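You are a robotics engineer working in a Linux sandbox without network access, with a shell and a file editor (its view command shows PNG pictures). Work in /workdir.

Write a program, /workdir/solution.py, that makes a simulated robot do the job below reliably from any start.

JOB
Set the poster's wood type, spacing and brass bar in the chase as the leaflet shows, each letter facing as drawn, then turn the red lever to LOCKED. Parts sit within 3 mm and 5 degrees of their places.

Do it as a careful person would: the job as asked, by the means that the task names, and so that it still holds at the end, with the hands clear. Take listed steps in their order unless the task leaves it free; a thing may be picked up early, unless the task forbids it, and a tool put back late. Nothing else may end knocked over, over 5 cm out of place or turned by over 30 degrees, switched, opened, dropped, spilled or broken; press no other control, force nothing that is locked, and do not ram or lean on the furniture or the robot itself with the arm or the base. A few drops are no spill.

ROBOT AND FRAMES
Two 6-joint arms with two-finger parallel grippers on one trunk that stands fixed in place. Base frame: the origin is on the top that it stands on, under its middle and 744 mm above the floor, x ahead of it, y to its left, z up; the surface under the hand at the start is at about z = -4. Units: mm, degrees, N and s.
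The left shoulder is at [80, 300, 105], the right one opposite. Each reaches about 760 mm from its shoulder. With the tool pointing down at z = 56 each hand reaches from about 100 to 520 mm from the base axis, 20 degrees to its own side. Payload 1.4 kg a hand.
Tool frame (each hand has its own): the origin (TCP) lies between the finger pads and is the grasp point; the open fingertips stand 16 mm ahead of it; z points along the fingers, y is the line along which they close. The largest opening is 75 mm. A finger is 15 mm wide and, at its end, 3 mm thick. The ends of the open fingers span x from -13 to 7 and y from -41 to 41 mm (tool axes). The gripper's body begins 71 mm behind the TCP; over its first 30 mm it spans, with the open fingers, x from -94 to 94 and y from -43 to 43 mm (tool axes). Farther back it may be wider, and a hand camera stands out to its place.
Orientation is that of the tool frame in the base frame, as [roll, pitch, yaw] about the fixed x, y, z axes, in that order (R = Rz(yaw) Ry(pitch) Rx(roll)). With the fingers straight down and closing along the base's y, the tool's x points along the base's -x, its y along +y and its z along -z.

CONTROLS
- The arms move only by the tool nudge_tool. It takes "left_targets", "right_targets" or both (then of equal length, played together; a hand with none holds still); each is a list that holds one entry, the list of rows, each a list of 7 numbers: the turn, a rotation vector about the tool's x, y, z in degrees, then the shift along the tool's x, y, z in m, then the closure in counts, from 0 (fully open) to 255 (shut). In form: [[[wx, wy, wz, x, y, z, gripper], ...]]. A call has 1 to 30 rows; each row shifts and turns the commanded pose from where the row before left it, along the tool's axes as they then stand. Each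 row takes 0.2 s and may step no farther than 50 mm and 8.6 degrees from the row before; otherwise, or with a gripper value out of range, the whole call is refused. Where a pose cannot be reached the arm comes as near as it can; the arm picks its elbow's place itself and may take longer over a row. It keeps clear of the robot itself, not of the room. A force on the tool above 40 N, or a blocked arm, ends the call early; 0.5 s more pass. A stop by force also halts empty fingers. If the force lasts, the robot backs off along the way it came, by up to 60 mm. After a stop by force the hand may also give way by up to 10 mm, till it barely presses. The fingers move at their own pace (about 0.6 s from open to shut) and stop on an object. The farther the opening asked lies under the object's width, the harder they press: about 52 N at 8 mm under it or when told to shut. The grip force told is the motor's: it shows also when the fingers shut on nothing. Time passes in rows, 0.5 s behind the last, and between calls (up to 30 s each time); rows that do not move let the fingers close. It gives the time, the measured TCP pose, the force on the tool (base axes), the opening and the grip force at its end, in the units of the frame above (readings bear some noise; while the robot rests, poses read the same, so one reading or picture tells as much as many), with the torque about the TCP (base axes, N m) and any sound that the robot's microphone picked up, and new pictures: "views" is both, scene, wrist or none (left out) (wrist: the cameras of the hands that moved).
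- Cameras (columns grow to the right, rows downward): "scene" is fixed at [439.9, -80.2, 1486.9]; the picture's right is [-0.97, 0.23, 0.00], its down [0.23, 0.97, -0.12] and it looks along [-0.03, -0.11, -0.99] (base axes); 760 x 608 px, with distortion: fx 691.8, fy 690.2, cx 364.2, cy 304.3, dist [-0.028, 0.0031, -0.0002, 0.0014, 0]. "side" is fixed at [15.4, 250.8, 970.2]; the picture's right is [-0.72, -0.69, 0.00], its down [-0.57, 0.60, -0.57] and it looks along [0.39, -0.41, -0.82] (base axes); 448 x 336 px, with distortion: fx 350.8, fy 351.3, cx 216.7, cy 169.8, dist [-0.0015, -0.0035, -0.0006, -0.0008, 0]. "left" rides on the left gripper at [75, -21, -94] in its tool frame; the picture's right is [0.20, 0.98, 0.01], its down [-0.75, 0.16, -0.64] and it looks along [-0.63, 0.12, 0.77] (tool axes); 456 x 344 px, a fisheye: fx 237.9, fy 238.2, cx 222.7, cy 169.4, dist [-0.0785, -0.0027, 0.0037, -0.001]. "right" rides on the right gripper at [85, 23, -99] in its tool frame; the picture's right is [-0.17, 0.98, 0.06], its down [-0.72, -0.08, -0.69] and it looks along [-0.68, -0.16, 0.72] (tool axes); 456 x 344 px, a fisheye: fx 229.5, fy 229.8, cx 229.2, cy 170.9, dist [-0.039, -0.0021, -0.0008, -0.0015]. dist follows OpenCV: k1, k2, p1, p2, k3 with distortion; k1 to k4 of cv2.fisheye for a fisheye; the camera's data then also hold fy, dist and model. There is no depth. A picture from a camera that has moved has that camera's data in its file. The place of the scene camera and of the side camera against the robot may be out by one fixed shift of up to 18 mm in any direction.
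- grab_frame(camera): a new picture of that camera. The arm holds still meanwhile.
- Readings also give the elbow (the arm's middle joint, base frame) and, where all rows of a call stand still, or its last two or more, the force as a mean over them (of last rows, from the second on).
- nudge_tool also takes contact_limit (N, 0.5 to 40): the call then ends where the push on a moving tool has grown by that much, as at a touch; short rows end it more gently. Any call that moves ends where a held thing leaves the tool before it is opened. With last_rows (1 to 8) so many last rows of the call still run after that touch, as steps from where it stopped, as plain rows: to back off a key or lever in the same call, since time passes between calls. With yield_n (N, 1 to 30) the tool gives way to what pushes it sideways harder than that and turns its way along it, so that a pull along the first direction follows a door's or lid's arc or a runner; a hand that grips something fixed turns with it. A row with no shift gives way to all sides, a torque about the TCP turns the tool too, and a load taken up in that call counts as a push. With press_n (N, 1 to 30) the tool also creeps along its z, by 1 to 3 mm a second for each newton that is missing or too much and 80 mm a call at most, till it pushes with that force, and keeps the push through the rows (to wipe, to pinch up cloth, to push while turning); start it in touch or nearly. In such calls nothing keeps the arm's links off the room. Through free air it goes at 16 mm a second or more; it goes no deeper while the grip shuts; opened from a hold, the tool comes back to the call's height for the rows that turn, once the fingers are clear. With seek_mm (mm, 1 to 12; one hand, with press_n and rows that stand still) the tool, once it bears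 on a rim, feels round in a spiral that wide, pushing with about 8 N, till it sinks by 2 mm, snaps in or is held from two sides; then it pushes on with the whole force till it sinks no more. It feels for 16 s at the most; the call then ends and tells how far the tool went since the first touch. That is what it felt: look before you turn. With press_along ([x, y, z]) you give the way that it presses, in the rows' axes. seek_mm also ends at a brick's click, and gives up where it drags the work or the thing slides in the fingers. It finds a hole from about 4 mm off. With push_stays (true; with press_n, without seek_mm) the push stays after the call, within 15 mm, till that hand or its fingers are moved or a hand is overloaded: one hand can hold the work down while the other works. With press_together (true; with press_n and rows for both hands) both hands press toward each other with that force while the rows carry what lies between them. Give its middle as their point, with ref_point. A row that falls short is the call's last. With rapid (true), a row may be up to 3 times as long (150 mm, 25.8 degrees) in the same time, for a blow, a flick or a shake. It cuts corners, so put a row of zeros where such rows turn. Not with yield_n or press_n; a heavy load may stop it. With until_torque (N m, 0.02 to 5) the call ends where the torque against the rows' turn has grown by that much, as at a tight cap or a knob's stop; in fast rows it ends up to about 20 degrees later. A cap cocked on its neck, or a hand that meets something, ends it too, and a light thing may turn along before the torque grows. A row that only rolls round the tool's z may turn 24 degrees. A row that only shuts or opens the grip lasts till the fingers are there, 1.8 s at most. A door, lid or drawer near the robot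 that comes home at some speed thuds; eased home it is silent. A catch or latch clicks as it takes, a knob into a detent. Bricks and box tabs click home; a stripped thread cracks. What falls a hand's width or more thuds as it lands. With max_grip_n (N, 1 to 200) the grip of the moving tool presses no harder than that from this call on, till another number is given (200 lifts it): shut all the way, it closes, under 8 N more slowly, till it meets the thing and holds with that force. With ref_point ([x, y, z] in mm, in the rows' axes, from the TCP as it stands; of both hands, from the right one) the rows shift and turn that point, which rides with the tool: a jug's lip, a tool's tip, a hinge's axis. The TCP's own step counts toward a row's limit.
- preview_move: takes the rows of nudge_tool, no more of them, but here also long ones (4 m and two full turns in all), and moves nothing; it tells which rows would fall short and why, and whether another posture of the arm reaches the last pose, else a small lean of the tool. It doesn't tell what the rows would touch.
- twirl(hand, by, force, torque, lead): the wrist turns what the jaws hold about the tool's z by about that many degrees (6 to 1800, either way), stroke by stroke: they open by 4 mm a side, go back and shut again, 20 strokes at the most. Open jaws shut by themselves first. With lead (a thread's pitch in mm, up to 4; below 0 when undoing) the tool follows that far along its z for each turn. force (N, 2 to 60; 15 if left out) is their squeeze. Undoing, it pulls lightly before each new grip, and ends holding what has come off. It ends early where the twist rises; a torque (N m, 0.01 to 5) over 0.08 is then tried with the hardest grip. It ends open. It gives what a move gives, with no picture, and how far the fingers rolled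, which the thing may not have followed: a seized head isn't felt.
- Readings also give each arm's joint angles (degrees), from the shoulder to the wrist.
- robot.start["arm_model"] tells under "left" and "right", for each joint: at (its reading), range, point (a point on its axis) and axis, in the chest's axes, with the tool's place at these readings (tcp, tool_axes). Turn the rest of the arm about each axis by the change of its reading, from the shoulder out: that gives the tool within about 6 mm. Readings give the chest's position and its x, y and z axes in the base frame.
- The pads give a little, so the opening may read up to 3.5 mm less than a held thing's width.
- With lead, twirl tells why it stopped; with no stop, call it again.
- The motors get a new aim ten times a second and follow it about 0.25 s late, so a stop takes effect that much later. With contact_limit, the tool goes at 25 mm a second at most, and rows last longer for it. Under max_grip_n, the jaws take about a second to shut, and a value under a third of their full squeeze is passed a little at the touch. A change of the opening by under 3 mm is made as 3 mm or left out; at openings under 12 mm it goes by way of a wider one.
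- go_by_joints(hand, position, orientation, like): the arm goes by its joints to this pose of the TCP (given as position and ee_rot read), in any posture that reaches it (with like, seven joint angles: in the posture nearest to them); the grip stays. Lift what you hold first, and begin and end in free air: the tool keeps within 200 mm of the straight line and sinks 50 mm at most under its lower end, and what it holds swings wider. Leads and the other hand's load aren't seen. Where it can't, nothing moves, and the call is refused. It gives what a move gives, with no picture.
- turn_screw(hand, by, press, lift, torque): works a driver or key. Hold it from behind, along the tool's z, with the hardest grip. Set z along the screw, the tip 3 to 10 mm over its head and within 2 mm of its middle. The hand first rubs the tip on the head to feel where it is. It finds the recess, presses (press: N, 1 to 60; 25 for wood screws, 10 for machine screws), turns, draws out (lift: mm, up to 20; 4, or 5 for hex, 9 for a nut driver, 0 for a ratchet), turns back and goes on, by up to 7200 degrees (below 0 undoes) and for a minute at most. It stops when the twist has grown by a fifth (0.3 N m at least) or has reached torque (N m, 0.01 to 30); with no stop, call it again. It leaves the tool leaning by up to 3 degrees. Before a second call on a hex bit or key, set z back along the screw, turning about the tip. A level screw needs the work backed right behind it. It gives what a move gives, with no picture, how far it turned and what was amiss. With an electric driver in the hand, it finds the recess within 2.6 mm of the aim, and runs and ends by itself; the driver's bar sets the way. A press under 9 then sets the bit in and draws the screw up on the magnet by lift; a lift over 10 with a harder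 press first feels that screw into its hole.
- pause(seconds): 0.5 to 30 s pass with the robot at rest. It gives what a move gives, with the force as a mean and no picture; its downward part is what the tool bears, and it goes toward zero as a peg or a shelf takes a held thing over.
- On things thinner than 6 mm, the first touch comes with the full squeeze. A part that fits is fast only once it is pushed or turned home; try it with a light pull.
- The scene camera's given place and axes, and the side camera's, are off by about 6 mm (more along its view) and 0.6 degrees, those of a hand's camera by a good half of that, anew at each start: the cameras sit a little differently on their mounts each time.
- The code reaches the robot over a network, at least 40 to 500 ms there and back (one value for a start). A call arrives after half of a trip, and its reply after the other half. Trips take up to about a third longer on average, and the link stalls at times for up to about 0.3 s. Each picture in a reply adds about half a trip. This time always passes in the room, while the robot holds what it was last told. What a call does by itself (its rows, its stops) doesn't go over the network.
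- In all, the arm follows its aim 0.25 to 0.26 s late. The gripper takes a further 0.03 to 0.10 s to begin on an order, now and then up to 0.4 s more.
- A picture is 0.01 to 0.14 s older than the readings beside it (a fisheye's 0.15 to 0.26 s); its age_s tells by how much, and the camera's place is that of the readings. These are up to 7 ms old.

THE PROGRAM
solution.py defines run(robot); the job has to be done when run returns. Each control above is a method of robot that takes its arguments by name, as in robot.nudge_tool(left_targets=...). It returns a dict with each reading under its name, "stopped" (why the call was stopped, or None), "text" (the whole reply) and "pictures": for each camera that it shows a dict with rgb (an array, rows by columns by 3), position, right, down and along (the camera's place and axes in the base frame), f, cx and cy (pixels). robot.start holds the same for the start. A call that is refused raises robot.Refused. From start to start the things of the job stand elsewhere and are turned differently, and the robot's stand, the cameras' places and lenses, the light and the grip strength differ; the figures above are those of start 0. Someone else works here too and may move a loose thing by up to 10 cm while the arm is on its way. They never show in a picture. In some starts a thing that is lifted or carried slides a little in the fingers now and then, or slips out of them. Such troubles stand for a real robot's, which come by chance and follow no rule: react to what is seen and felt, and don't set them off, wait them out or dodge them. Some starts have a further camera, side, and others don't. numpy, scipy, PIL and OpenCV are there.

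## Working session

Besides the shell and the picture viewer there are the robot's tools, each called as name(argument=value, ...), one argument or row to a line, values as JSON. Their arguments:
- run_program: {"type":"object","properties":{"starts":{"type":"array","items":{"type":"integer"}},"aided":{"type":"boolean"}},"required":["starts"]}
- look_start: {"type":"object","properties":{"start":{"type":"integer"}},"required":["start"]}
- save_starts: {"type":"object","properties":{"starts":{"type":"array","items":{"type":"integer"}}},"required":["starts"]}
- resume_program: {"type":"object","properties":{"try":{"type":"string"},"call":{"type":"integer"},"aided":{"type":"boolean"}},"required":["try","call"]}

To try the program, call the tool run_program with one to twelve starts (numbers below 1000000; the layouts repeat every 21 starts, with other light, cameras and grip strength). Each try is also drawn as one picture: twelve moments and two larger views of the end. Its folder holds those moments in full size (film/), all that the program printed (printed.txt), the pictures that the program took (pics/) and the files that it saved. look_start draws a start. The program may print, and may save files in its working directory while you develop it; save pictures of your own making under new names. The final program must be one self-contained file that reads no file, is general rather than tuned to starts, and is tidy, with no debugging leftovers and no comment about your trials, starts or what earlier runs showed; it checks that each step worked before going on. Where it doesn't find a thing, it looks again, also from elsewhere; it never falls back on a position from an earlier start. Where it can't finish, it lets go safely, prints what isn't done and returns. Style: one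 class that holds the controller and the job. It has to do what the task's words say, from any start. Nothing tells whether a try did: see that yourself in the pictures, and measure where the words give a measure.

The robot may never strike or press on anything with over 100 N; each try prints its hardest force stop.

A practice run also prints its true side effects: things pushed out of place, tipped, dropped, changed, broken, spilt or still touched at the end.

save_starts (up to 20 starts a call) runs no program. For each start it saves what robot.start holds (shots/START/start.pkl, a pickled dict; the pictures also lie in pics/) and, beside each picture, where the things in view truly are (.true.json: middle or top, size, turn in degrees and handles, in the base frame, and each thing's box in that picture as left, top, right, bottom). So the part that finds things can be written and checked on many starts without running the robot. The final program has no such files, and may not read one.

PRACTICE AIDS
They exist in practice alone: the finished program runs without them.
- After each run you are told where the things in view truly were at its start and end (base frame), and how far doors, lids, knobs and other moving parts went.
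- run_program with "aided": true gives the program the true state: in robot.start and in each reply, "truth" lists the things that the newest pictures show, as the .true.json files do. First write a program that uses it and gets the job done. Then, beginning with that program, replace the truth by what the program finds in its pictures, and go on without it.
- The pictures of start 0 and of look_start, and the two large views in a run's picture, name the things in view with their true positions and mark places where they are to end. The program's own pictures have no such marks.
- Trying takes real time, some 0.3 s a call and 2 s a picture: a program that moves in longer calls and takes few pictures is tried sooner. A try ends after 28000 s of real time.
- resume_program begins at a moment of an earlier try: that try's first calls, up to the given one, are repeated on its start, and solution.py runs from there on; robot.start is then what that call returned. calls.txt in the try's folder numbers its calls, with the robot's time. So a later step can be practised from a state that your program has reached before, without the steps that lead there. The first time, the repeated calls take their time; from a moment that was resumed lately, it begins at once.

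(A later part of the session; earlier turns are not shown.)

```bash
cd /workdir && cat src/p5_class.py | head -c 29000
```

```text
class Typesetter:
    """Drives both arms and does the job. Poses are in the chase's frame: origin in the middle of its bed, x to
    its far wall, z up. A step that goes wrong raises RuntimeError and is tried again from what is then seen."""

    def __init__(self, robot):
        self.robot = robot
        self.reading = robot.start
        self.scale = 1.0
        self.scene = None
        self.table = np.zeros((0, 2), np.float32)
        self.cards = []
        self.loose = []
        self.shunned = []
        self.places = np.zeros((0, 2))
        self.lines = []
        self.slots = []
        self.lever = OPEN
        self.locked = False
        self.random = np.random.default_rng(0)
        self.arms = [self.new_arm(hand) for hand in ('left', 'right')]

    # ---------------------------------------------------------------- arms

    def new_arm(self, hand):
        picture = self.reading['pictures'][hand]
        camera = axes_frame([picture[k] for k in ('right', 'down', 'along')], picture['position'])
        arm = Record(hand=hand, chain=make_chain(self.reading, hand), opening=WIDEST, load=None, parked=False,
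                     errors=np.zeros(15), base=np.eye(4), fix=np.eye(4), sense=0.0, q=None, sightings=[], mounts=[])
        self.read(arm)
        self.forget_aim(arm)
        arm.given_mount = arm.mount = inv(arm.aim) @ camera
        return arm

    def read(self, arm):
        R = Rotation.from_euler('xyz', self.reading[arm.hand + '_ee_rot'], degrees=True).as_matrix()
        joints = np.radians(self.reading[arm.hand + '_joint angles'])[JOINTS]
        q = inverse(arm.chain, frame(R, self.reading[arm.hand + '_position']), joints)
        q = joints if q is None else q
        if arm.q is not None:
            arm.sense = np.clip(arm.sense + (q[0] - arm.q[0]) / PLAY, -1, 1)
        arm.q, arm.width = q, self.reading[arm.hand + '_gripper_width']

    @staticmethod
    def forget_aim(arm):
        arm.aim, arm.goal = forward(arm.chain, arm.q), arm.q
        arm.lead = arm.strain = np.zeros(6)

    @staticmethod
    def corrections(arm, errors, sense):
        """Where the arm truly stands, and what to add to its joint readings."""
        foot = shift(*arm.chain.point[0])
        return arm.base @ foot @ twist(errors[:6]) @ inv(foot), np.r_[sense * (errors[6] - PLAY), errors[7:12]]

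    def posture(self, arm, q):
        """The true pose of the tool and the joints' places at these readings."""
        stand, offsets = self.corrections(arm, arm.errors, arm.sense)
        tool, joints, _ = links(arm.chain, q + offsets)
        return arm.fix @ stand @ tool, apply(arm.fix @ stand, joints)

    def tool(self, arm):
        return self.posture(arm, arm.q)[0]

    def solve(self, arm, tool, seed=None, margin=4 * DEG):
        """The readings at which the tool truly has that pose, or None."""
        stand, offsets = self.corrections(arm, arm.errors, arm.sense)
        q = inverse(arm.chain, inv(arm.fix @ stand) @ tool, seed)
        if q is None:
            return None
        q, (low, high) = q - offsets, arm.chain.range.T
        return q if (q > low + margin).all() and (q < high - margin).all() else None

    @staticmethod
    def rows(arm, poses, opening):
        closure = int(np.clip(round(255 * (1 - opening / WIDEST)), 0, 255))
        steps = [between(a, b) for a, b in zip([arm.aim] + poses, poses)]
        return {arm.hand + '_targets': [[(step[3:] / DEG).tolist() + (step[:3] / 1000).tolist() + [closure]
                                         for step in steps]]}

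    def send(self, arm, poses, views='none'):
        for k in range(0, len(poses), 30):
            self.reading = self.robot.nudge_tool(**self.rows(arm, poses[k:k + 30], arm.opening), views=views)
            arm.aim = poses[k:k + 30][-1]
            self.read(arm)
            if self.reading['stopped'] or 'out of reach' in self.reading['text']:
                self.forget_aim(arm)
                if self.reading['stopped'] or norm((poses[-1] - arm.aim)[:3, 3]) > 14:
                    raise RuntimeError(self.reading['stopped'] or f'the {arm.hand} arm fell short')
                return

    def straining(self, arm, q, point, force, torque=(0, 0, 0)):
        """How far the soft joints must be strained for a point of the tool to push with that force."""
        tool, points, axes = links(arm.chain, q)
        R = arm.base[:3, :3].T
        return (np.cross(axes, apply(tool, point) - points) @ R @ force + axes @ R @ torque) / STIFFNESS

    def follow(self, arm, path, touching=False):
        """Sends the arm through joint positions, aiming ahead by what friction and the load take. In free air,
        part of the miss is put down to a drift of the robot's commanded pose."""
        poses = []
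        for q in path:
            arm.lead, arm.goal = np.clip(arm.lead + 10 * (q - arm.goal), -SLACK, SLACK), q
            if arm.load and arm.load.kind == 'bar':
                q = q + self.straining(arm, q, arm.load.seat[:3, 3], (0, 0, BAR_WEIGHT * self.scale ** 3))
            last, pose = (poses or [arm.aim])[-1], forward(arm.chain, in_range(arm.chain, q + arm.lead))
            step = between(last, pose)
            n = int(max(norm(step[:3]) / 45, norm(step[3:]) / (8.3 * DEG))) + 1
            poses += [last @ twist(step * k / n) for k in range(1, n)] + [pose]
        self.send(arm, poses)
        if not touching:
            miss = between(forward(arm.chain, in_range(arm.chain, arm.goal)), forward(arm.chain, arm.q))
            if norm(miss[:3]) > 30 or norm(miss[3:]) > 7 * DEG:
                raise RuntimeError(f'the {arm.hand} arm is held up')
            arm.aim, arm.goal = arm.aim @ twist(miss / max(3.5, 0.7 * norm(miss[:3]))), arm.q

    def grip(self, arm, opening):
        arm.opening = opening
        self.send(arm, [arm.aim] * 3)

    def relax(self, arm):
        """Takes the push off whatever the hand bears on."""
        arm.goal, arm.lead, arm.strain = arm.q, np.zeros(6), np.zeros(6)
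        self.follow(arm, [arm.q], touching=True)

    def line(self, arm, tool, pace=8, force=None, torque=(0, 0, 0)):
        """Moves the tool straight to a pose, by pace mm a row. With a force, it is to push that hard there."""
        path = [arm.goal - arm.strain]
        start = self.posture(arm, path[0])[0]
        way = between(start, tool)
        n = int(max(norm(way[:3]), 120 * norm(way[3:])) / pace) + 1
        for k in range(1, n + 1):
            path.append(self.solve(arm, start @ twist(way * k / n), path[-1], margin=-8 * DEG))
            if path[-1] is None:
                raise RuntimeError(f'a pose is out of the {arm.hand} arm\'s reach')
        strain = np.zeros(6) if force is None else self.straining(arm, path[-1], PAD, force, torque)
        strains, arm.strain = np.linspace(arm.strain, strain, len(path)), strain
        self.follow(arm, (path + strains)[1:], touching=force is not None)

    def settle(self, arm, tool, within=1.5):
        """Moves the tool to a pose in free air, and again if it has come to rest too far off."""
        for leniency in (1, 1.15, 1.3, 1.6, 1 + 4 / within):
            self.line(arm, tool)
            miss = between(tool @ shift(*PAD), self.tool(arm) @ shift(*PAD))
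            if max(norm(miss[:3] * (1, 1, 0.7)), norm(miss[3:]) / (0.7 * DEG)) < within * leniency:
                return
        raise RuntimeError(f'something is in the {arm.hand} hand\'s way')

    # ----------------------------------------------------------- clearance

    def box(self, part):
        return part.pose, HALF[part.kind] * self.scale

    def parts(self, but=None):
        return [part for part in self.loose + [slot.part for slot in self.slots] if part and part is not but]

    def walls(self):
        boxes = []
        for side, normal in enumerate(NORMALS):
            away, length = np.roll(INNER, side)
            middle = (normal * (away + WALL / 2) + (0, 0, WALL_TOP / 2 - 1)) * self.scale
            half = np.array([WALL / 2, length + WALL, WALL_TOP / 2 + 1]) * self.scale
            boxes.append((shift(*middle) @ turn(z=side * 90 * DEG), half))
        return boxes

    def lever_pose(self, angle):
        return shift(*PIVOT * self.scale) @ turn(z=angle)

    def lever_boxes(self):
        boxes = [(shift(21.2, 0, LEVER_TOP / 2), (14.3, LEVER_WIDTH / 2, LEVER_TOP / 2))]
        boxes += [(shift(-1.8, 3.2, CAM_TOP / 2) @ turn(z=k * 30 * DEG), (12.8, 3.4, CAM_TOP / 2)) for k in range(6)]
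        return [(self.lever_pose(self.lever) @ rescaled(pose, self.scale), np.multiply(half, self.scale))
                for pose, half in boxes]

    def stands(self):
        """The robot's own fixed pieces: the low ones and the tall ones."""
        feet = [apply(self.corrections(arm, arm.errors, 0)[0], arm.chain.point[0])[:2] for arm in self.arms]
        heading = turn(z=wrap(np.arctan2(*(feet[0] - feet[1])[::-1]) - np.pi / 2, np.pi))
        *feet, middle = [shift(*foot, -BED * self.scale) @ heading for foot in feet + [np.mean(feet, 0)]]
        middle = middle @ shift(-self.arms[0].chain.point[0, 0])
        low = [(foot @ shift(z=3), np.array([37, 101, 3])) for foot in feet]
        tall = [(middle @ turn(y=-MAST_LEAN) @ shift(z=450), np.array([24, 24, 450]))]
        for spoke in (turn(z=k * 45 * DEG) for k in range(4)):
            low.append((middle @ spoke @ shift(z=10), np.array([53, 22, 10])))
            tall += [(pose @ spoke @ shift(z=55), np.array([36, 15, 55])) for pose in feet + [middle]]
        return low, tall

    def low_things(self, but=None):
        return self.walls() + self.lever_boxes() + self.stands()[0] + [self.box(part) for part in self.parts(but)]

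    def tall_things(self):
        return self.stands()[1] + [(pose @ shift(70), half + (70, 0, 0)) for pose, half in self.cards]

    def room(self, arm, q, things, opening=WIDEST):
        """How far the arm with its load stays from tall things and from itself, and how low it comes."""
        tool, joints = self.posture(arm, q)
        camera, wrist = arm.mount[:3, 3], np.array(WRIST) + (0, 0, 30)
        hand = [(finger_points(opening)[:, 1::2].reshape(-1, 3), 0), (np.linspace(camera, wrist, 6), 8), ([camera], 18),
                (list(itertools.product((-78, -44, -10), (-29, 0, 29), (-86,))), 17), ([wrist + (0, 0, 20)], 35)]
        if arm.load:
            hand.append((dense(box_corners((arm.load.seat, HALF[arm.load.kind] * self.scale)), 5), 0))
        balls = [(apply(tool, points), radius) for points, radius in hand]
        in_hand = sum(len(points) for points, _ in balls)
        balls += [(np.linspace(joints[2], joints[3], 6), 40), (joints[4:], 40)]
        points = np.vstack([points for points, _ in balls])
        radii = np.concatenate([[radius] * len(points) for points, radius in balls])
        upper_arm, heights = np.linspace(joints[1], joints[2], 12), points[:, 2] - radii
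        gaps = [box_distance(points, box) - radii for box in things]
        gaps += [norm(points[:in_hand, None] - upper_arm, axis=-1).min(1) - radii[:in_hand] - 38, heights[radii > 0] - 12]
        return min(gap.min() for gap in gaps), heights.min()

    @staticmethod
    def from_foot(arm, points):
        return apply(inv(arm.base), points) - arm.chain.point[0]

    def reaches(self, arm, tool, opening, margin=4):
        """Whether the tool can come down to that pose from above. Near its own body the robot has the last word."""
        ahead, aside, _ = self.from_foot(arm, tool[:3, 3])
        if np.hypot(ahead, aside) > 650:
            return False
        stops, things = [None], self.tall_things()
        for pose in (shift(z=HOVER) @ tool, tool):
            stops.append(self.solve(arm, pose, stops[-1]))
            if stops[-1] is None or stops[-1][2] < STRETCHED or self.room(arm, stops[-1], things, opening)[0] < margin:
                return False
        if ahead > BODY_ZONE:
            return True
        self.make_way(arm)
        stops += [self.solve(arm, shift(-4, y, -4) @ tool, stops[-1], margin=0) for y in (-4, 4)]
        return all(q is not None for q in stops[1:]) and bool(self.route(arm, stops[1], opening, 20, stops[2:]))

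    def arc(self, arm, stops):
        """A path through joint positions on which the tool rides a little higher than at the stops."""
        path = []
        for a, b in zip(stops, stops[1:]):
            start, end = (forward(arm.chain, q)[:3, 3] for q in (a, b))
            n = int(max(norm(b - a) / (7 * DEG), norm(end - start) / 30)) + 1
            for t in np.arange(1, n) / n:
                q = a + (b - a) * t
                tool, points, axes = links(arm.chain, q)
                rise = np.cross(axes, tool[:3, 3] - points)[:, 2] * (0, 1, 1, 0, 0, 0)
                height = start[2] + (end[2] - start[2]) * t + min(12, 6 * n * min(t, 1 - t))
                path.append(q + rise * max(height - tool[2, 3], 0) / (rise @ rise))
            path.append(b)
        return path

    def clear_paths(self, arm, goal, opening, margin):
        """Paths to the goal that touch nothing: direct, or by way of folded postures."""
        things = self.tall_things()
        ends = np.min([self.room(arm, q, things, opening) for q in (arm.q, goal)], 0)
        need = np.minimum(ends - (1, 3), (margin, HOVER - 8))
        swing = np.array([1, 0, 0, 0, 0, 1])
        here, there = FOLDED + swing * arm.q, FOLDED + swing * goal
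        detours = ([here + (there - here) * t + self.random.uniform(-1, 1, 6) * (0.5, 0.3, 0.3, 0.15, 0.3, 1)
                    for t in np.sort(self.random.uniform(size=1 + k % 2))] for k in range(80))
        for vias in itertools.chain([[], [there], [here], [here, there]], detours):
            path = self.arc(arm, [arm.q, *(in_range(arm.chain, via, 0.1) for via in vias), goal])
            if all((self.room(arm, q, things, opening) >= need).all() for q in path[::-1]):
                yield path

    def route(self, arm, goal, opening, margin, beyond=()):
        """A clear path that the robot accepts too, along with what is to come beyond it; or None. The robot
        judges by the fingers as they stand, so near its body they are set first."""
        near = self.from_foot(arm, self.posture(arm, goal)[0][:3, 3])[0] < BODY_ZONE
        for path in itertools.islice(self.clear_paths(arm, goal, opening, margin), 8):
            if near and not arm.load and abs(arm.width - opening) > 5:
                self.grip(arm, opening)
            rows = path[::-(len(path) // 25 + 1)][::-1]
            poses = [forward(arm.chain, q) for q in rows + list(beyond)]
            short = re.search(r'fall short\D*(\d+)', self.robot.preview_move(**self.rows(arm, poses, opening))['text'])
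            if not short:
                return path
            if int(short.group(1)) >= len(rows):
                break
        return None

    def go(self, arm, goal, margin=20):
        path = self.route(arm, goal, max(arm.opening, arm.load.width if arm.load else 0), margin)
        if not path:
            raise RuntimeError(f'no clear way for the {arm.hand} arm')
        arm.strain = np.zeros(6)
        self.follow(arm, path)

    def make_way(self, arm):
        for other in self.arms:
            if other is not arm and not other.parked:
                self.rise(other)
                self.park(other)

    def travel(self, arm, tool, margin=20):
        """Takes the tool over the table to a pose, with the other arm out of the way."""
        self.make_way(arm)
        self.rise(arm)
        arm.fix, arm.parked = np.eye(4), False
        goal = self.solve(arm, tool, margin=DEG)
        if goal is None:
            raise RuntimeError(f'a pose is out of the {arm.hand} arm\'s reach')
        self.go(arm, goal, margin)

    def park(self, arm, swing=120):
        """Swings the folded arm outward, off the table."""
        goal = FOLDED - (swing * DEG, 0, 0, 0, 0, 0)
        if self.scene is None:
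            self.follow(arm, self.arc(arm, [arm.q, np.r_[arm.q[0], goal[1:]], goal]))
        else:
            self.go(arm, goal)
        arm.parked = True

    # ------------------------------------------------------------- looking

    def look(self, arm):
        """A picture from the hand's camera with the hand itself, the robot's stands and the cards masked."""
        self.send(arm, [arm.aim] * 2, views='wrist')
        camera = self.tool(arm) @ turn(*arm.errors[12:]) @ arm.mount
        view = make_view(self.reading['pictures'][arm.hand], camera, self.scale, 3)
        hand = np.zeros(view.gray.shape, np.uint8)
        for finger in finger_points(arm.width):
            uv = project(view.lens, apply(inv(arm.mount), finger))
            cv2.fillConvexPoly(hand, cv2.convexHull(uv[:64].round().astype(np.int32)), 1)
            cv2.fillConvexPoly(hand, cv2.convexHull(uv[56:].round().astype(np.int32)), 1)
        body = (self.tool(arm) @ shift(-40, 0, -110), np.array([58, 70, 48]))
        view.hidden |= grow(hand, 2 if arm.mounts else 12)
        low, tall = self.stands()
        view = screened(view, [body] + self.cards + tall)
        spots = on_plane(view, np.indices(hand.shape).T[..., ::-1].transpose(1, 0, 2), 0)
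        level(view, ~view.hidden & (norm(spots - camera[:3, 3], axis=-1) < 450))
        return view

    def sight_chase(self, arm, view, doubt=0.6):
        """Corrects the arm's pose by the chase's frame in the picture; tells whether that worked."""
        held = [(self.tool(arm) @ arm.load.seat, HALF[arm.load.kind] * self.scale + 3)] if arm.load else []
        clear = screened(view, [self.box(part) for part in self.parts()] + held)
        if len(arm.sightings) < 3:
            guess, doubt, reaches = find_chase(clear, 90, 15), 20, (20, 12, 8, 4, 3, 2)
        else:
            guess, reaches = rescaled(view.pose, 1 / self.scale), (9, 5, 3, 2, 2)
        fit = fit_edges(clear, guess, chase_edges, [doubt] * 3 + [doubt / 250] * 3, reaches)
        if fit.hits < 60 or fit.share < 0.6:
            return False
        spread = np.linalg.inv(fit.info + 1e-6 * np.eye(6)) + np.diag(np.square([0.4] * 3 + [0.12 * DEG] * 3))
        arm.sightings.append((arm.q, arm.sense, fit.pose, np.linalg.cholesky(np.linalg.inv(spread)).T))
        camera = rescaled(fit.pose, self.scale)
        arm.fix, view.pose = camera @ inv(view.pose) @ arm.fix, camera
        return True

    def calibrate(self, arm, scale_doubt):
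        """Fits the arm's stand, joint errors and camera, and the work's scale, to its sightings of the chase."""
        sigma = np.r_[20, 20, 15, np.array([0.7, 0.7, 3, 0.1, 1.5, 1.5, 2.5, 2.5, 2.5, 0.3, 0.3, 0.3]) * DEG, scale_doubt]

        def misses(x):
            errors, scale = x[:-1] * sigma[:-1], self.scale + x[-1] * sigma[-1]
            rows = [x]
            for q, sense, seen, weight in arm.sightings:
                stand, offsets = self.corrections(arm, errors, sense)
                camera = stand @ forward(arm.chain, q + offsets) @ turn(*errors[12:]) @ arm.mount
                miss = weight @ between(seen, rescaled(camera, 1 / scale))
                rows.append(miss / (1 + miss @ miss / 16) ** 0.25)
            return np.concatenate(rows)

        x = least_squares(misses, np.r_[arm.errors, 0] / sigma, method='lm', ftol=1e-5).x * sigma
        arm.errors, arm.fix = x[:-1], np.eye(4)
        self.scale += x[-1]

    def viewpoints(self, arm, count):
        """Safe poses, as unlike as can be, from which the hand's camera sees much of the chase."""
        things, lens, found = self.tall_things(), self.robot.start['pictures'][arm.hand], []
        outline = chase_edges(np.array([0, 0, 200]))[0] * self.scale
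        for _ in range(20000):
            q = self.random.uniform((-60, -15, 20, 40, 65, -100), (90, 75, 120, 84, 115, 100)) * DEG
            tool = self.posture(arm, q)[0]
            camera = tool @ arm.mount
            if tool[2, 2] > -0.8 or not 140 < camera[2, 3] < 250 or norm(camera[:2, 3]) > 260:
                continue
            uv = project(lens, apply(inv(camera), outline)) - (lens['cx'], lens['cy'])
            sight = np.mean((norm(uv, axis=1) < 200) & (uv[:, 1] > -150) & (uv[:, 1] < 25))
            if sight > 0.5 and (np.array(self.room(arm, q, things)) > (45, 70)).all():
                found.append((sight - norm(camera[:3, 3]) / 600, q))
        if not found:
            raise RuntimeError(f'the {arm.hand} hand cannot see the chase')
        pool = np.array([q for _, q in sorted(found, key=lambda f: -f[0])[:max(30, len(found) // 2)]])
        chosen = [pool[0]]
        while len(chosen) < count:
            apart = norm((pool[:, None] - chosen) * (2, 1, 1, 1, 1, 0.5), axis=-1).min(1)
            chosen.append(pool[apart.argmax()])
        return [self.posture(arm, q)[0] for q in chosen]

    def learn_arm(self, arm, scale_doubt):
        """Finds where the hand's camera sits against the fingers, and the arm against the chase."""
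        for tool in self.viewpoints(arm, 12):
            if len(arm.sightings) == 7:
                break
            try:
                self.travel(arm, tool, margin=40)
            except RuntimeError:
                continue
            view = self.look(arm)
            whole = Record(**{**vars(view), 'hidden': np.zeros_like(view.hidden)})
            fit = fit_edges(whole, arm.given_mount, finger_edges, [3] * 3 + [0.006] * 3, (14, 10, 7, 5, 3, 2, 2))
            if fit.share > 0.6:
                arm.mounts.append(between(arm.given_mount, fit.pose))
                arm.mount = arm.given_mount @ twist(np.median(arm.mounts, 0))
            if self.sight_chase(arm, view, 3):
                self.calibrate(arm, scale_doubt if len(arm.sightings) > 3 else 1e-5)
        if len(arm.sightings) < 3:
            raise RuntimeError(f'the {arm.hand} hand\'s camera does not find the chase')

    def overhead(self, pose):
        view = make_view(self.robot.grab_frame(camera='scene')['pictures']['scene'], pose, self.scale, 0.5)
        level(view, box_outline(view, (np.eye(4), np.array([200, 400, 1])))[0])
        return view

    def find_workplace(self):
        """Finds the chase and the cards from above, with the arms swung out of the picture."""
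        picture = self.robot.start['pictures']['scene']
        camera = axes_frame([picture[k] for k in ('right', 'down', 'along')], picture['position'])
        for swing in (120, 90, 140):
            for arm in self.arms:
                self.park(arm, swing)
            view = self.overhead(shift(-330) @ camera)
            fit = fit_edges(view, find_chase(view, 500, 45), chase_edges, (20, 20, 40, 0.005, 0.005, 0.05), (6, 4, 3, 2, 2))
            if fit.share > 0.65:
                break
        else:
            raise RuntimeError('the chase is not in sight')
        self.scene, self.scale = fit.pose, camera[2, 3] / fit.pose[2, 3]
        view.pose = rescaled(self.scene, self.scale)
        self.cards = find_cards(view)
        for arm in self.arms:
            arm.base = view.pose @ inv(camera)
        self.arms.sort(key=lambda arm: norm(self.posture(arm, arm.q)[1][0]))
        for arm, scale_doubt in zip(self.arms, (0.02, 0.002)):
            self.learn_arm(arm, scale_doubt)

    def take_in(self, view, near=None):
        """Brings the list of loose parts up to date with a picture, all of it or round one part."""
        spots = on_plane(view, np.indices(view.gray.shape).T[..., ::-1].transpose(1, 0, 2), 8)
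        region = (self.on_table(spots) > 15) & (norm(spots - view.pose[:3, 3], axis=-1) < 2 * view.pose[2, 3])
        if near:
            region &= box_distance(spots, self.box(near)) < 25
        inside = (np.abs(spots[..., :2]) < INNER * self.scale).all(-1)
        known = self.walls() + self.lever_boxes() + [self.box(slot.part) for slot in self.slots if slot.part]
        view, kept = screened(view, [(pose, half + 2) for pose, half in known + self.stands()[0]]), []
        for part in self.loose:
            shape = box_outline(view, self.box(part))[0]
            if part is near or not (shape & region).any() or self.shown(view, part) < 0.8:
                kept.append(part)
            elif part.sure or view.close:
                fit = self.refit(view, part)
                if plausible(fit) and norm(fit.pose[:2, 3] - part.pose[:2, 3]) < 7:
                    part.pose = self.grounded(fit.pose, part) if near else part.pose
                    kept.append(part)
        for area, floor, least in ((region & ~inside, -BED * self.scale, 0), (region & inside, 0, 0.75)):
            for fit in find_parts(screened(view, [(p.pose, self.box(p)[1] + 2) for p in kept]), area, floor):
                middle = fit.pose[:3, 3]
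                shunned = not view.close and any(p.kind == fit.kind and norm(p.pose[:3, 3] - middle) < 6 for p in self.shunned)
                if fit.shown > least and not shunned and clearance(middle, known + [self.box(p) for p in kept]) > 3:
                    pose = shift(*middle[:2], floor + HALF[fit.kind][2] * self.scale) @ turn(z=yaw_of(fit.pose))
                    kept.append(Record(kind=fit.kind, pose=pose, rivals=fit.rivals, sure=False, failed=[]))
        self.loose = kept

    def forget(self, part):
        self.loose = [other for other in self.loose if other is not part]

    def shun(self, part):
        """Forgets a false find, so that the view from above does not bring it back."""
        self.forget(part)
        self.shunned.append(part)

    def shown(self, view, part):
        """The share of a part's top that the picture shows."""
        uv = pixels(view, dense(box_corners((part.pose, self.box(part)[1] * (0.8, 0.8, 1)))[4:], 6))
        return 1 - sample(view.hidden.astype(np.float32), uv[None], 1).mean()

    def refit(self, view, part):
        own = screened(view, self.walls() + [self.box(other) for other in self.parts(part)], self.box(part))
        return fit_part(own, part.kind, part.pose, (6, 6, view.doubt, 0.01, 0.01, 0.1), (3, 2, 1.5, 1, 0.7, 0.7, 0.7))

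    @staticmethod
    def grounded(pose, part):
        """A fitted pose, level and at the height that the part is known to have."""
        return shift(*pose[:2, 3], part.pose[2, 3]) @ turn(z=yaw_of(pose))

    def on_table(self, points):
        """How far points lie within the table's outline."""
        side = np.roll(self.table, -1, 0) - self.table
        inward = np.c_[-side[:, 1], side[:, 0]] / norm(side, axis=1)[:, None]
        return (points[..., :2] @ inward.T - (self.table * inward).sum(1)).min(-1)

    def survey(self, swing=120):
        """Looks over the whole table from above."""
        robot = []
        for arm in sorted(self.arms, key=lambda arm: arm.parked):
            self.park(arm, swing)
            tool, joints = self.posture(arm, arm.q)
            robot += [(shift(*point), np.full(3, 36)) for point in dense(np.vstack([joints[1:], tool[:3, 3]]), 5)[:-4]]
        view = self.overhead(rescaled(self.scene, self.scale))
        if not len(self.table):
            self.cards = find_cards(view)
        view = screened(view, self.cards + robot + self.stands()[1])
        bare = (norm(blur(view.image - 1, 1) @ TONES, axis=-1) < 0.2) & ~view.hidden
        _, labels, sizes, _ = cv2.connectedComponentsWithStats((~grow(~bare, 3)).astype(np.uint8))
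        top = on_plane(view, np.argwhere(labels == 1 + sizes[1:, -1].argmax())[:, ::-1], 0)[:, :2]
        self.table = cv2.convexHull(np.vstack([self.table, top]).astype(np.float32))[:, 0]
        spots = self.table_spots(25)
        unseen = sample(grow(view.hidden, 22).astype(np.float32), pixels(view, at_height(spots, 0))[None], 1)[0]
        self.places = spots[unseen == 0]
        self.take_in(view)
```

```bash
cd /workdir && cat src/p6_job.py | head -c 29500
```

```text
    def stance(self, spot, yaws, opening, margin=8, past=0):
        """An arm and a tool pose with the fingertips at a spot, or so far past it that the camera has it in plain
        view. The arm at work and its present turn come first, unless it would have to stretch."""
        options = []
        for arm, yaw, tilt in itertools.product(self.arms, yaws, TILTS):
            tool = shift(*spot) @ turn(z=yaw) @ shift(past) @ upright(tilt)
            swing = abs(wrap(yaw - yaw_of(self.tool(arm))))
            options.append((abs(tilt) / 10 + 2 * arm.parked + swing / 2 + self.stretch(arm, tool), arm, tool))
        for _, arm, tool in sorted(options, key=lambda option: option[0]):
            if self.reaches(arm, tool, opening, margin):
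                arm.opening = opening
                return arm, tool
        raise RuntimeError('a place is out of reach')

    def stretch(self, arm, pose):
        return max(norm(self.from_foot(arm, pose[:3, 3])[:2]) - 410, 0) / 25

    def look_at(self, spot, yaws=range(0, 360, 45)):
        arm, tool = self.stance(at_height(spot[:2], 15), np.radians(yaws), WIDEST, 15, 45)
        self.travel(arm, shift(z=HOVER) @ tool)
        return arm, self.look(arm)

    def inspect(self, arm, view, part):
        """Finds what a loose part is and how it lies against the hand, and what lies round it. Away from the
        chase, a small offset is taken for the arm's error."""
        sighted = norm(part.pose[:2, 3]) < 180 * self.scale and self.sight_chase(arm, view)
        others, family = self.low_things(part), next(family for family in FAMILIES if part.kind in family)
        own = screened(view, others, self.box(part))
        fits = [self.refit(view, part)] + identify(own, apply(part.pose, (0, 0, -self.box(part)[1][2])), 20, family)
        fits = [fit for fit in fits if fit and fit.misfit < 0.35 and clearance(fit.pose[:3, 3], others) > 3]
        fit = max(fits, key=lambda fit: fit.gain, default=None)
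        if fit is None:
            self.shun(part)
            self.take_in(view)
            raise RuntimeError(f'the {part.kind} is not where it was')
        error = (part.pose - fit.pose)[:3, 3]
        fix = shift(z=error[2]) if sighted or norm(error[:2]) > 15 else shift(*error)
        part.kind, part.pose, part.sure = fit.kind, self.grounded(fix @ fit.pose, part), True
        arm.fix, view.pose = fix @ arm.fix, fix @ view.pose
        self.take_in(view, part)

    def search(self, kind):
        """Looks for a missing part, step by step: from above, at parts it may be taken for, over the whole table."""
        for swing in (120, 90, 140):
            yield self.survey(swing)
        kinds = [part.kind for part in self.parts()]
        spare = {kind for kind in kinds if kinds.count(kind) > sum(slot.kind == kind for slot in self.slots)}
        doubtful = [part for part in self.loose if (part.kind in spare or not part.sure)
                    and any({part.kind, kind} <= set(family) for family in FAMILIES)]
        for part in sorted(doubtful, key=lambda part: (part.kind not in spare, kind not in part.rivals)):
            with contextlib.suppress(RuntimeError):
                self.inspect(*self.look_at(part.pose[:3, 3]), part)
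            yield
        for spot in sorted(self.table_spots(130), key=norm):
            with contextlib.suppress(RuntimeError):
                self.take_in(self.look_at(spot)[1])
            yield

    def find(self, kind):
        for _ in itertools.chain([None], self.search(kind)):
            parts = [part for part in self.loose if part.kind == kind]
            if parts:
                return sorted(parts, key=lambda part: (len(part.failed), norm(part.pose[:2, 3])))
        self.shunned = []
        raise RuntimeError(f'the {kind} is nowhere to be seen')

    # ------------------------------------------------------------ planning

    def lay_out(self):
        """The forme's slots. A line is built up from one wall, so that its wider end piece comes last."""
        far = INNER[0]
        for kinds in FORME:
            side = 1 if SIZE[kinds[0]][0] > SIZE[kinds[-1]][0] else -1
            edge, line = INNER[1], []
            for kind in kinds[::-side]:
                half = HALF[kind]
                pose = rescaled(shift(far - half[1], side * (edge - half[0]), half[2]) @ turn(z=-90 * DEG), self.scale)
                line.append(Record(kind=kind, pose=pose, side=side, before=line[-1] if line else None,
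                                   last=len(line) == len(kinds) - 1, part=None, home=False))
                edge -= 2 * half[0]
            far -= SIZE[kinds[0]][1]
            self.lines.append(line)
            self.slots += line

    def way_in(self, slot):
        """A part's poses on its way in: come down beside its place, moved up to its neighbour, and laid down.
        It is laid short of its slot, which leaves room for the far finger."""
        away = shift(y=-slot.side)[:3, 3]
        rest = shift(-5 if slot.kind == 'bar' else -SHORT * self.scale) @ slot.pose
        if SIZE[slot.kind][0] < 20:
            rest = shift(*11 * away) @ rest
            return shift(z=4) @ rest, shift(z=4) @ rest, rest
        if slot.kind in STRIPS:
            touch = shift(z=WALL_TOP * self.scale) @ rest @ turn(y=-slot.side * 7 * DEG)
        else:
            touch = shift(z=WALL_TOP * self.scale + 2 if slot.last else 3) @ rest
        gap = (slot.before.part.pose - slot.before.pose)[:3, 3] @ away if slot.before else 0
        return shift(*(max(gap, 0) + 5) * away) @ touch, touch, rest

    def grips(self, part, skews=(0,)):
        """Ways to hold a part, the plain ones first. The seat is the part's pose in the tool's frame."""
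        half, found = self.box(part)[1], []
        tips = (10.5, 13.5) if part.kind in GLYPH else (5.5, 8.5)
        offsets = (0, 14, -14, 22, -22, 35, -35) if part.kind in STRIPS else (0, 3, -3, 6, -6, 10, -10)
        for side, skew, tilt, offset, tip in itertools.product(range(4), skews, TILTS, offsets, tips):
            width, length = 2 * half[1 - side % 2], half[side % 2]
            span = (width + 20 * abs(np.sin(skew * DEG))) / np.cos(skew * DEG)
            if span < WIDEST - 8 and abs(offset) + max(width / 2 * abs(np.tan(skew * DEG)), 5) < length:
                tool = (turn(z=side * 90 * DEG) @ shift(offset, 0, tip * self.scale - half[2]) @ turn(z=skew * DEG)
                        @ upright(tilt))
                cost = abs(tilt / 10) ** 1.5 + 3 * abs(offset) / length + (tip - tips[0]) / 1.5 + abs(skew) / 3
                found.append(Record(seat=inv(tool), side=side, skew=skew, tilt=tilt, width=width, span=span, cost=cost))
        return sorted(found, key=lambda grip: grip.cost)

    @staticmethod
    def leeway(grip, pose, things):
        """How far each finger can stand off a part that lies among things; 0 if there is no room."""
        tool = pose @ inv(grip.seat)
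        return next((gap for gap in (8, 5, 3) if all(finger_clearance(tool, grip.span + k * gap, things) > gap / 3
                                                     for k in (2, 1))), 0)

    def ways_to_take(self, part, skews):
        """The arms and grips that can take a part from where it lies, best first."""
        things = [box for box in self.low_things(part) if box_distance(part.pose[:3, 3], box) < 160]
        grips, beyond = [], set()
        for grip in self.grips(part, skews):
            gap = self.leeway(grip, part.pose, things)
            grip.cost += (8 - gap) ** 2 / 6 + 2 * part.failed.count(grip.side)
            grip.opening = min(grip.span + 2 * gap, WIDEST)
            grips += [grip] * (gap > 0)
        for arm, grip in sorted(itertools.product(self.arms, grips), key=lambda way: way[1].cost + way[0].parked / 2):
            alike = (arm.hand, grip.side, grip.skew, grip.tilt, round(grip.seat[0, 3] / 14))
            if alike not in beyond and self.reaches(arm, part.pose @ inv(grip.seat), grip.opening):
                yield arm, grip
            else:
                beyond.add(alike)

    def admits(self, slot, arm, seat, gap=2):
        """Whether a part that is held so can be brought to its slot."""
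        if abs(seat[1, 1]) < 0.9:
            return False
        tools = [pose @ inv(seat) for pose in self.way_in(slot)]
        things = self.walls() + self.lever_boxes()
        if slot.before:
            things.append((slot.before.pose, HALF[slot.before.kind] * self.scale + (0, 30, 0)))
        opening = SIZE[slot.kind][1] * self.scale + 6
        return (all(finger_clearance(tool, opening, things) > gap for tool in tools)
                and all(self.reaches(arm, shift(z=tools[2][2, 3] - tool[2, 3]) @ tool, opening) for tool in tools[::2]))

    @staticmethod
    def seats(kind, seat):
        """The seat, and for a part that looks the same when turned round, that one too."""
        return [seat, seat @ turn(z=np.pi)][:1 + (kind in EITHER_WAY)]

    def table_spots(self, step):
        grid = np.stack(np.meshgrid(np.arange(-400, 400, step), np.arange(-700, 700, step)), -1).reshape(-1, 2)
        return grid[self.on_table(grid) > 50]

    def unhandiness(self, part, arms, spots):
        """How ill spots suit a part that these arms are to take: too near or far, cramped, far from the chase."""
        room = np.min([box_distance(spots, box) for box in self.low_things(part) + self.tall_things()], 0)
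        far = np.max([np.abs(norm(self.from_foot(arm, spots)[:, :2], axis=1) - 320) for arm in arms], 0)
        return np.maximum(far, 80) + norm(spots, axis=1) / 5 - 2 * np.minimum(room, 70)

    def free_places(self, part, arms):
        """Poses on the bare table for a part, the handiest for these arms first."""
        half, things = self.box(part)[1], self.low_things(part) + self.tall_things()
        things.append((np.eye(4), at_height(INNER * self.scale, 20)))
        spots = at_height(self.places, half[2] - BED * self.scale)
        room = np.min([box_distance(spots, box) for box in things], 0)
        spots = spots[(room > half[1] + 18) & (self.from_foot(arms[0], spots)[:, 0] > BODY_ZONE + 10)]
        for spot in spots[np.argsort(self.unhandiness(part, arms, spots))[:25]]:
            for yaw in np.arange(12) * 30 * DEG:
                pose = shift(*spot) @ turn(z=yaw)
                outline = dense(box_corners((pose, half))[:4], 8)
                if clearance(outline, things) > 16 and self.on_table(outline).min() > 25:
                    yield pose

    def plan(self, part, slot=None):
        """An arm and a grip to take a part with, and where to lay it if that grip can't bring it to the slot."""
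        takes, sets = {}, {}
        for arm, grip in self.ways_to_take(part, (0,)):
            if takes and grip.cost > min(best.cost for _, best in takes.values()) + 4.5:
                break
            takes.setdefault((arm.hand, grip.side), (arm, grip))
            if slot and any(self.admits(slot, arm, seat) for seat in self.seats(part.kind, grip.seat)):
                return arm, grip, None
        takes = list(takes.values())
        for grip, arm in itertools.product(self.grips(part) if slot and takes else [], self.arms):
            if sets and grip.cost > min(best.cost for _, best in sets.values()) + 2:
                break
            if (arm.hand, grip.side) not in sets and self.admits(slot, arm, grip.seat):
                sets[arm.hand, grip.side] = arm, grip
        pairs = itertools.product(takes, sets.values()) if slot else zip(takes, takes)
        for (arm, grip), (setter, hold) in sorted(pairs, key=lambda pair: pair[0][1].cost + pair[1][1].cost)[:12]:
            for pose in self.free_places(part, (arm, setter)):
                visits = [(arm, inv(grip.seat))] + [(setter, turn(z=a) @ inv(hold.seat)) for a in (-0.15, 0.15)]
                if all(self.reaches(visitor, pose @ tool, WIDEST, 12) for visitor, tool in visits):
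                    return arm, grip, pose
        return None

    def plan_drag(self, part):
        """An arm, a grip that need not be square, and a handier place to which it can slide a part."""
        half, things = self.box(part)[1], self.low_things(part)
        steps = at_height(list(itertools.product(range(-60, 61, 15), repeat=2)), 0)
        steps = steps[norm(steps, axis=1) > 20]
        outline = dense(box_corners((part.pose, half * (1, 1, 0.5)))[:4], 8)
        for arm, grip in itertools.islice(self.ways_to_take(part, (0, 12, -12, 24, -24, 36, -36)), 4):
            for step in steps[np.argsort(self.unhandiness(part, [arm], part.pose[:3, 3] + steps))]:
                way, tool = np.linspace(0, step, 6)[1:], part.pose @ inv(grip.seat)
                if (clearance(outline + way[:, None], things) > min(clearance(outline, things) - 1, 8)
                        and all(finger_clearance(shift(*to) @ tool, grip.span + 10, things) > 2 for to in way)
                        and self.on_table(outline + step).min() > 10
                        and self.reaches(arm, shift(*step) @ tool, grip.opening)):
                    return arm, grip, shift(*step) @ part.pose
        return None

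    def plan_shove(self, part):
        """An arm, the pose of its shut fingers beside a part, and the step by which they shove it to a handier place."""
        (pose, half), things, options = self.box(part), self.low_things(part) + self.cards, []
        outline = dense(box_corners((pose, half * (1, 1, 0.5)))[:4], 8)
        draws = self.random.uniform((-0.5, 45, -np.pi, -0.65, -0.65), (0.5, 85, np.pi, 0.65, 0.65), (3000, 5))
        for side, (askew, length, yaw, *slant) in enumerate(draws):
            track = pose @ turn(z=side * 90 * DEG + askew)
            tool = turn(*slant) @ turn(z=yaw) @ upright(0)
            x, y, z = apply(tool, finger_points(0)).reshape(-1, 3).T
            low, lead = z < z.min() + 7, x[z < z.min() + 2 * half[2] - 4].max()
            face = min(np.roll(half[:2], side) / (np.cos(askew), abs(np.sin(askew))))
            tool = track @ shift(-face - lead - 10, -y[low].mean(), 4 - half[2] - z.min()) @ tool
            options.append((30 * norm(slant) + 3 * (lead - x[low].max()), tool, length * track[:3, 0]))
        ends = pose[:3, 3] + 0.85 * np.array([step for _, _, step in options])
        options = [(cost + ill, arm, tool, step) for arm in self.arms
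                   for ill, (cost, tool, step) in zip(self.unhandiness(part, [arm], ends), options)]
        for _, arm, tool, step in sorted(options, key=lambda option: option[0])[:3000]:
            way = np.linspace(0, step, 9)[1:]
            if (clearance(outline + way[:, None], things) > min(clearance(outline, things) - 1, 6)
                    and finger_clearance(tool, 0, things + [(pose, half)]) > 4 and self.on_table(outline + step).min() > 20
                    and all(finger_clearance(shift(*to) @ tool, 0, things) > 3 for to in way)
                    and all(self.reaches(arm, stop, 0, 10) for stop in (tool, shift(*step) @ tool))):
                return arm, inv(pose) @ tool, step
        return None

    # ------------------------------------------------------------ handling

    def rise(self, arm, height=HOVER):
        """Lifts the hand until the fingers and their load are at a height: straight up, where it can."""
        for _ in range(3):
            lowest = self.room(arm, arm.q, [])[1]
            if lowest < height - 7:
                tool = shift(z=height - lowest) @ self.tool(arm)
                out = arm.base[:3, :2] @ self.from_foot(arm, tool[:3, 3])[:2]
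                ends = (shift(*aside * out / norm(out)) @ tool for aside in (0, -10, 10, -25, 25))
                self.line(arm, next((end for end in ends if self.solve(arm, shift(z=8) @ end, arm.q, 0) is not None), tool))

    def approach(self, arm, part, hold, opening):
        """Brings the hand over a part and makes sure that it lies as planned; hold is the tool's pose against it."""
        kind, planned, arm.opening = part.kind, part.pose, opening
        self.travel(arm, shift(z=HOVER) @ planned @ hold)
        self.inspect(arm, self.look(arm), part)
        part.pose = min(self.seats(part.kind, part.pose), key=lambda pose: norm(between(planned, pose)[3:]))
        moved = between(planned, part.pose)
        if part.kind != kind or norm(moved[:3]) > 10 or norm(moved[3:]) > 12 * DEG:
            raise RuntimeError(f'the {kind} does not lie as it seemed to')
        return part.pose @ hold

    def shove(self, part, arm, hold, step):
        part.failed.append(None)
        tool = self.approach(arm, part, hold, 0)
        if finger_clearance(tool, 0, self.low_things()) < 2:
            raise RuntimeError(f'there is no room beside the {part.kind}')
        self.settle(arm, shift(z=24) @ tool, within=2)
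        self.settle(arm, tool, within=2)
        self.forget(part)
        self.line(arm, shift(*step) @ tool, pace=5, force=(0, 0, 0))
        self.line(arm, shift(*0.85 * step) @ tool)
        self.rise(arm, HOVER + 8)
        self.take_in(self.look(arm))

    def drag(self, part, arm, grip, place):
        self.pick(arm, part, grip)
        self.line(arm, shift(z=1.5) @ place @ inv(part.seat), pace=5, force=(0, 0, 0))
        self.let_go(arm, place, 6)

    def pick(self, arm, part, grip):
        part.failed.append(grip.side)
        kind, tool = part.kind, self.approach(arm, part, inv(grip.seat), grip.opening)
        gap = self.leeway(grip, part.pose, self.low_things(part))
        if not gap:
            raise RuntimeError(f'there is no room beside the {kind}')
        arm.opening = min(grip.opening, grip.span + 2 * gap)
        self.settle(arm, shift(z=18) @ tool, within=gap / 3)
        self.settle(arm, tool)
        self.grip(arm, 0)
        if kind == 'wide' and not grip.skew and abs(arm.width + 0.7 - 2 * self.box(part)[1][grip.side % 2]) < 1.5:
            part.pose = part.pose @ turn(z=90 * DEG)
            raise RuntimeError('the wide block lies the other way round')
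        if not grip.width - 3.5 < arm.width < grip.span + 2:
            raise RuntimeError(f'the fingers did not close on the {kind}')
        moved = between(inv(grip.seat), inv(part.pose) @ self.tool(arm)) * (1, 0, 1, 0, 1, 0)
        part.seat, part.width, part.failed = inv(twist(moved)) @ grip.seat, grip.width, []
        arm.load = part
        self.forget(part)

    def plain_ground(self, arm, tool):
        """A pose near this one from which the hand's camera sees the load against bare ground."""
        outline = dense(box_corners((tool @ arm.load.seat, self.box(arm.load)[1] + 5)), 3)
        way = outline - (tool @ arm.mount)[:3, 3]
        ground = np.vstack([outline + way * (z - outline[:, 2:]) / np.minimum(way[:, 2:], -1) for z in (0, 15)])
        steps = at_height(list(itertools.product(range(-135, 46, 15), range(-90, 91, 15))), 0)
        things = self.low_things() + self.cards
        clutter = (np.min([box_distance(ground + steps[:, None], box) for box in things], 0) < 4).mean(1)
        for step in steps[np.argsort(norm(steps, axis=1) + 900 * clutter)]:
            if self.reaches(arm, shift(*step[:2], -HOVER) @ tool, arm.load.width, 12):
                return shift(*step) @ tool
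        return tool

    def sight_load(self, arm, view):
        """Finds whether the part has slid in the fingers, and how far."""
        part, tool = arm.load, self.tool(arm)
        sigma = np.r_[np.abs(part.seat[:3, :3].T) @ (5, 0.5, 0.5), np.abs(part.seat[:3, :3].T) @ (0.003, 0.06, 0.003)]
        fit = fit_part(view, part.kind, tool @ part.seat, sigma, (3, 3, 2, 1.5, 1, 0.7, 0.7, 0.7))
        if fit and fit.misfit < 0.2:
            slid = between(inv(part.seat), inv(fit.pose) @ tool) * (1, 0, 1, 0, 1, 0)
            if part.kind in STRIPS or norm(slid[:3]) > 3.5 or norm(slid[3:]) > 6 * DEG:
                part.seat = inv(twist(slid)) @ part.seat

    def let_go(self, arm, rest, gap):
        """Opens the fingers from a part that is down, and lifts the hand."""
        part = arm.load
        self.relax(arm)
        part.pose = rest
        part.pose, arm.load = self.grounded(self.tool(arm) @ part.seat, part), None
        self.loose.append(part)
        self.grip(arm, min(arm.width + 1 + 2 * gap, WIDEST))
        self.rise(arm, HOVER + 8)

    def put_down(self, arm, rest):
        part = arm.load
        self.travel(arm, shift(z=HOVER) @ rest @ inv(part.seat))
        self.sight_load(arm, self.look(arm))
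        try:
            self.settle(arm, shift(z=8) @ rest @ inv(part.seat), within=3)
        except RuntimeError:
            self.places = self.places[norm(self.places - rest[:2, 3], axis=1) > 70]
            raise
        self.line(arm, shift(z=-7) @ rest @ inv(part.seat), pace=2, force=(0, 0, 0))
        self.let_go(arm, rest, 7)

    def height(self, arm):
        """How far the highest corner of the load's foot is over the bed."""
        return box_corners((self.tool(arm) @ arm.load.seat, self.box(arm.load)[1]))[:4, 2].max()

    def squeeze_in(self, arm, slot, entry, touch, rest):
        """Slides a line's last piece off the top of the wall into the gap, with a wiggle if it hangs."""
        hold = inv(arm.load.seat)
        for push, wiggle in ((3, (0,)), (4, (2, -2, 0)), (5, (-3, 3, 0))):
            self.line(arm, entry @ hold, pace=3, force=(0, 0, 0))
            for angle in wiggle:
                self.line(arm, touch @ turn(z=angle * DEG) @ hold, pace=2, force=(0, push * slot.side, 0))
            self.line(arm, shift(z=-5) @ rest @ hold, pace=2, force=(0, 2.5 * slot.side, 0))
            if self.height(arm) < 4.5:
                return
            self.line(arm, shift(z=4) @ touch @ hold, force=(0, 0, 0))

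    def insert(self, arm, slot):
        """Lays the held part in the chase, up against its neighbour."""
        part, (entry, touch, rest) = arm.load, self.way_in(slot)
        part.seat = max(self.seats(part.kind, part.seat), key=lambda seat: sum(
            self.admits(slot, arm, seat, gap) for gap in (-1, 1.5)))
        self.travel(arm, self.plain_ground(arm, shift(z=HOVER + rest[2, 3] - entry[2, 3]) @ entry @ inv(part.seat)))
        view, seat = self.look(arm), part.seat
        self.sight_chase(arm, view)
        self.sight_load(arm, view)
        if part.seat is not seat and not self.admits(slot, arm, part.seat, -1):
            raise RuntimeError(f'the {part.kind} has slid too far in the fingers')
        hold, sideways = inv(part.seat), slot.side * (entry[1, 3] != touch[1, 3])
        self.settle(arm, shift(z=34 + rest[2, 3] - entry[2, 3]) @ entry @ hold, within=2)
        self.settle(arm, entry @ hold, within=1.2 if slot.last else 1.5)
        if slot.last and slot.before:
            self.squeeze_in(arm, slot, shift(z=-6) @ entry, shift(z=-6) @ touch, rest)
        else:
            if sideways:
                self.line(arm, touch @ hold, pace=2, force=(0, 3 * sideways, 0))
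            self.line(arm, shift(z=-5) @ rest @ hold, pace=2, force=(0, 1.5 * sideways, 0))
        if self.height(arm) > (4.5 if slot.last else 7):
            raise RuntimeError(f'the {part.kind} does not go down')
        self.let_go(arm, rest, 4)
        slot.part = self.loose.pop()
        if sideways and slot.before:
            slot.before.part.pose[1, 3] = slot.before.pose[1, 3]
        arm.opening = WIDEST
        self.check(arm, self.look(arm), [slot])

    def sight_slots(self, arm, view, slots):
        """Sees where the parts of these slots lie; gives the first slot whose part seems to be missing."""
        sighted, view.doubt = self.sight_chase(arm, view), 0.5
        for slot in slots:
            fit = self.refit(view, slot.part)
            if fit and fit.shown > 0.5 and fit.misfit < 0.3:
                slot.part.pose = self.grounded(fit.pose, slot.part)
            elif sighted and fit and fit.shown > 0.6 and fit.misfit > 0.6:
                return slot
        return None

    def check(self, arm, view, slots):
        """Makes sure of the parts in these slots. From one that is missing on, they have to be set anew."""
        missing = self.sight_slots(arm, view, slots)
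        for yaws in ((0, 30, 60), (-45, -75, 180)):
            missing = missing and self.sight_slots(*self.look_at(missing.part.pose[:3, 3], yaws), [missing])
        if missing:
            slots = list(itertools.dropwhile(lambda slot: slot is not missing, slots))
            self.loose += [slot.part for slot in slots[1:]]
            for slot in slots:
                slot.part, slot.home = None, False
            self.take_in(view)
            raise RuntimeError(f'the {missing.kind} is not in its place')

    def move(self, parts, slot=None):
        """Brings one of these parts to the slot, or else a step nearer: laid elsewhere, dragged or shoved."""
        for part in parts:
            plan = len(part.failed) < 3 and self.plan(part, slot)
            if plan:
                arm, grip, place = plan
                self.pick(arm, part, grip)
                self.rise(arm)
                return self.insert(arm, slot) if place is None else self.put_down(arm, place)
        for part in parts:
            means = [(self.plan_drag, self.drag), (self.plan_shove, self.shove)]
            cramped = any(norm(self.from_foot(arm, part.pose[:3, 3])[:2]) < BODY_ZONE for arm in self.arms)
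            for planner, action in means[::-1] if (cramped + len(part.failed) // 2) % 2 else means:
                plan = planner(part)
                if plan:
                    return action(part, *plan)
        part = parts[0]
        part.failed.append(None)
        if len(part.failed) > 2:
            self.shun(part)
        else:
            self.inspect(*self.look_at(part.pose[:3, 3]), part)
        raise RuntimeError(f'the {part.kind} cannot be taken')

    def push(self, slot, across):
        """Pushes a part toward the far wall with the shut fingertips, which feel where it comes to rest."""
        part, half, edge = slot.part, self.box(slot.part)[1], INNER[1] * self.scale - 13
        spot = np.array([part.pose[0, 3] - half[1] - 10, np.clip(part.pose[1, 3] + across, -edge, edge), 6])
        if clearance(np.linspace(spot, spot + (20, 0, 0), 5), self.lever_boxes()[1:]) < 12:
            spot[2] = CAM_TOP * self.scale + 3.5
        arm, tool = self.stance(spot, (np.pi / 2, -np.pi / 2), 0)
        up = shift(z=22 * self.scale + 9 - spot[2])
        way = between(self.tool(arm), up @ tool)
        if norm(way[:3]) > 90 or norm(way[3:]) > 25 * DEG:
            self.travel(arm, shift(z=HOVER) @ tool)
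        self.settle(arm, up @ tool, within=3.5)
        self.settle(arm, tool, within=3)
        length = slot.pose[0, 3] - half[1] - 2 - spot[0]
        self.line(arm, shift(length) @ tool, pace=4, force=(4, 0, 0))
        gone = (apply(self.tool(arm), PAD) - apply(tool, PAD))[0]
        if gone < length + 6:
            part.pose[0, 3] = slot.pose[0, 3] + min(gone - length, 0)
            gone -= 6
            self.line(arm, shift(gone) @ tool, pace=3)
        self.line(arm, shift(gone) @ up @ tool)

    def push_home(self, line):
        for slot in line:
            for across in () if slot.home else (35, -35) if slot.kind in STRIPS else (0,):
                self.push(slot, across * self.scale)
        self.check(*self.look_at(line[0].pose[:3, 3] * (1, 0, 0), (0, 30, -30, 180)), line)
        for slot in line:
            miss = between(slot.pose, slot.part.pose)
            slot.home = abs(miss[1]) < 3.5 and abs(wrap(miss[5], np.pi)) < 5 * DEG

    def sight_lever(self, view):
        angles = np.arange(90, 275) * DEG
        spokes = np.linspace(16, 32, 9)[:, None, None] * np.c_[np.cos(angles), np.sin(angles)]
        rgb = sample(view.image, pixels(view, at_height(PIVOT + spokes, LEVER_TOP - 4) * self.scale))
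        red = ((rgb[..., 0] - rgb[..., 1]) / (rgb.sum(2) + 0.1)).mean(0)
        if red.max() < 0.08:
            raise RuntimeError('the lever is not in sight')
        self.lever = np.average(angles, weights=np.maximum(red - red.max() / 2, 0))

    def turn_lever(self):
        """Grips the lever and turns it toward LOCKED, harder where it resists, until it stops."""
        self.sight_lever(self.look_at(PIVOT * self.scale)[1])
        angles, best = np.arange(self.lever, LOCKED + 20 * DEG, 10 * DEG), (1, None, None)
        for tilt, arm, side in itertools.product(TILTS, self.arms, (np.pi, 0)):
            hold = shift(26 * self.scale, 0, 10.5 * self.scale) @ turn(z=side) @ upright(tilt)
            span = len(list(itertools.takewhile(lambda a: self.reaches(arm, self.lever_pose(a) @ hold, 22), angles)))
            best = max(best, (span, arm, hold), key=lambda option: option[0])
        span, arm, hold = best
        if arm is None:
            raise RuntimeError('the lever is out of reach')
        tool = self.lever_pose(self.lever) @ hold
        arm.opening = 22
        self.travel(arm, shift(z=HOVER) @ tool)
        self.settle(arm, shift(z=15) @ tool, within=2.5)
        self.settle(arm, tool)
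        self.grip(arm, 0)
        effort = 0
        while effort <= 12 and self.lever < angles[span - 1] - 5 * DEG:
            before, goal = self.lever, min(self.lever + 15 * DEG, angles[span - 1])
            self.line(arm, self.lever_pose(goal) @ hold, force=effort * self.lever_pose(before)[:3, 1],
                      torque=(0, 0, 25 * effort))
            pad = apply(self.tool(arm) @ inv(hold), (26 * self.scale, 0, 14 * self.scale))[:2] - PIVOT * self.scale
            self.lever = np.arctan2(pad[1], pad[0]) % (2 * np.pi)
            say('L
```

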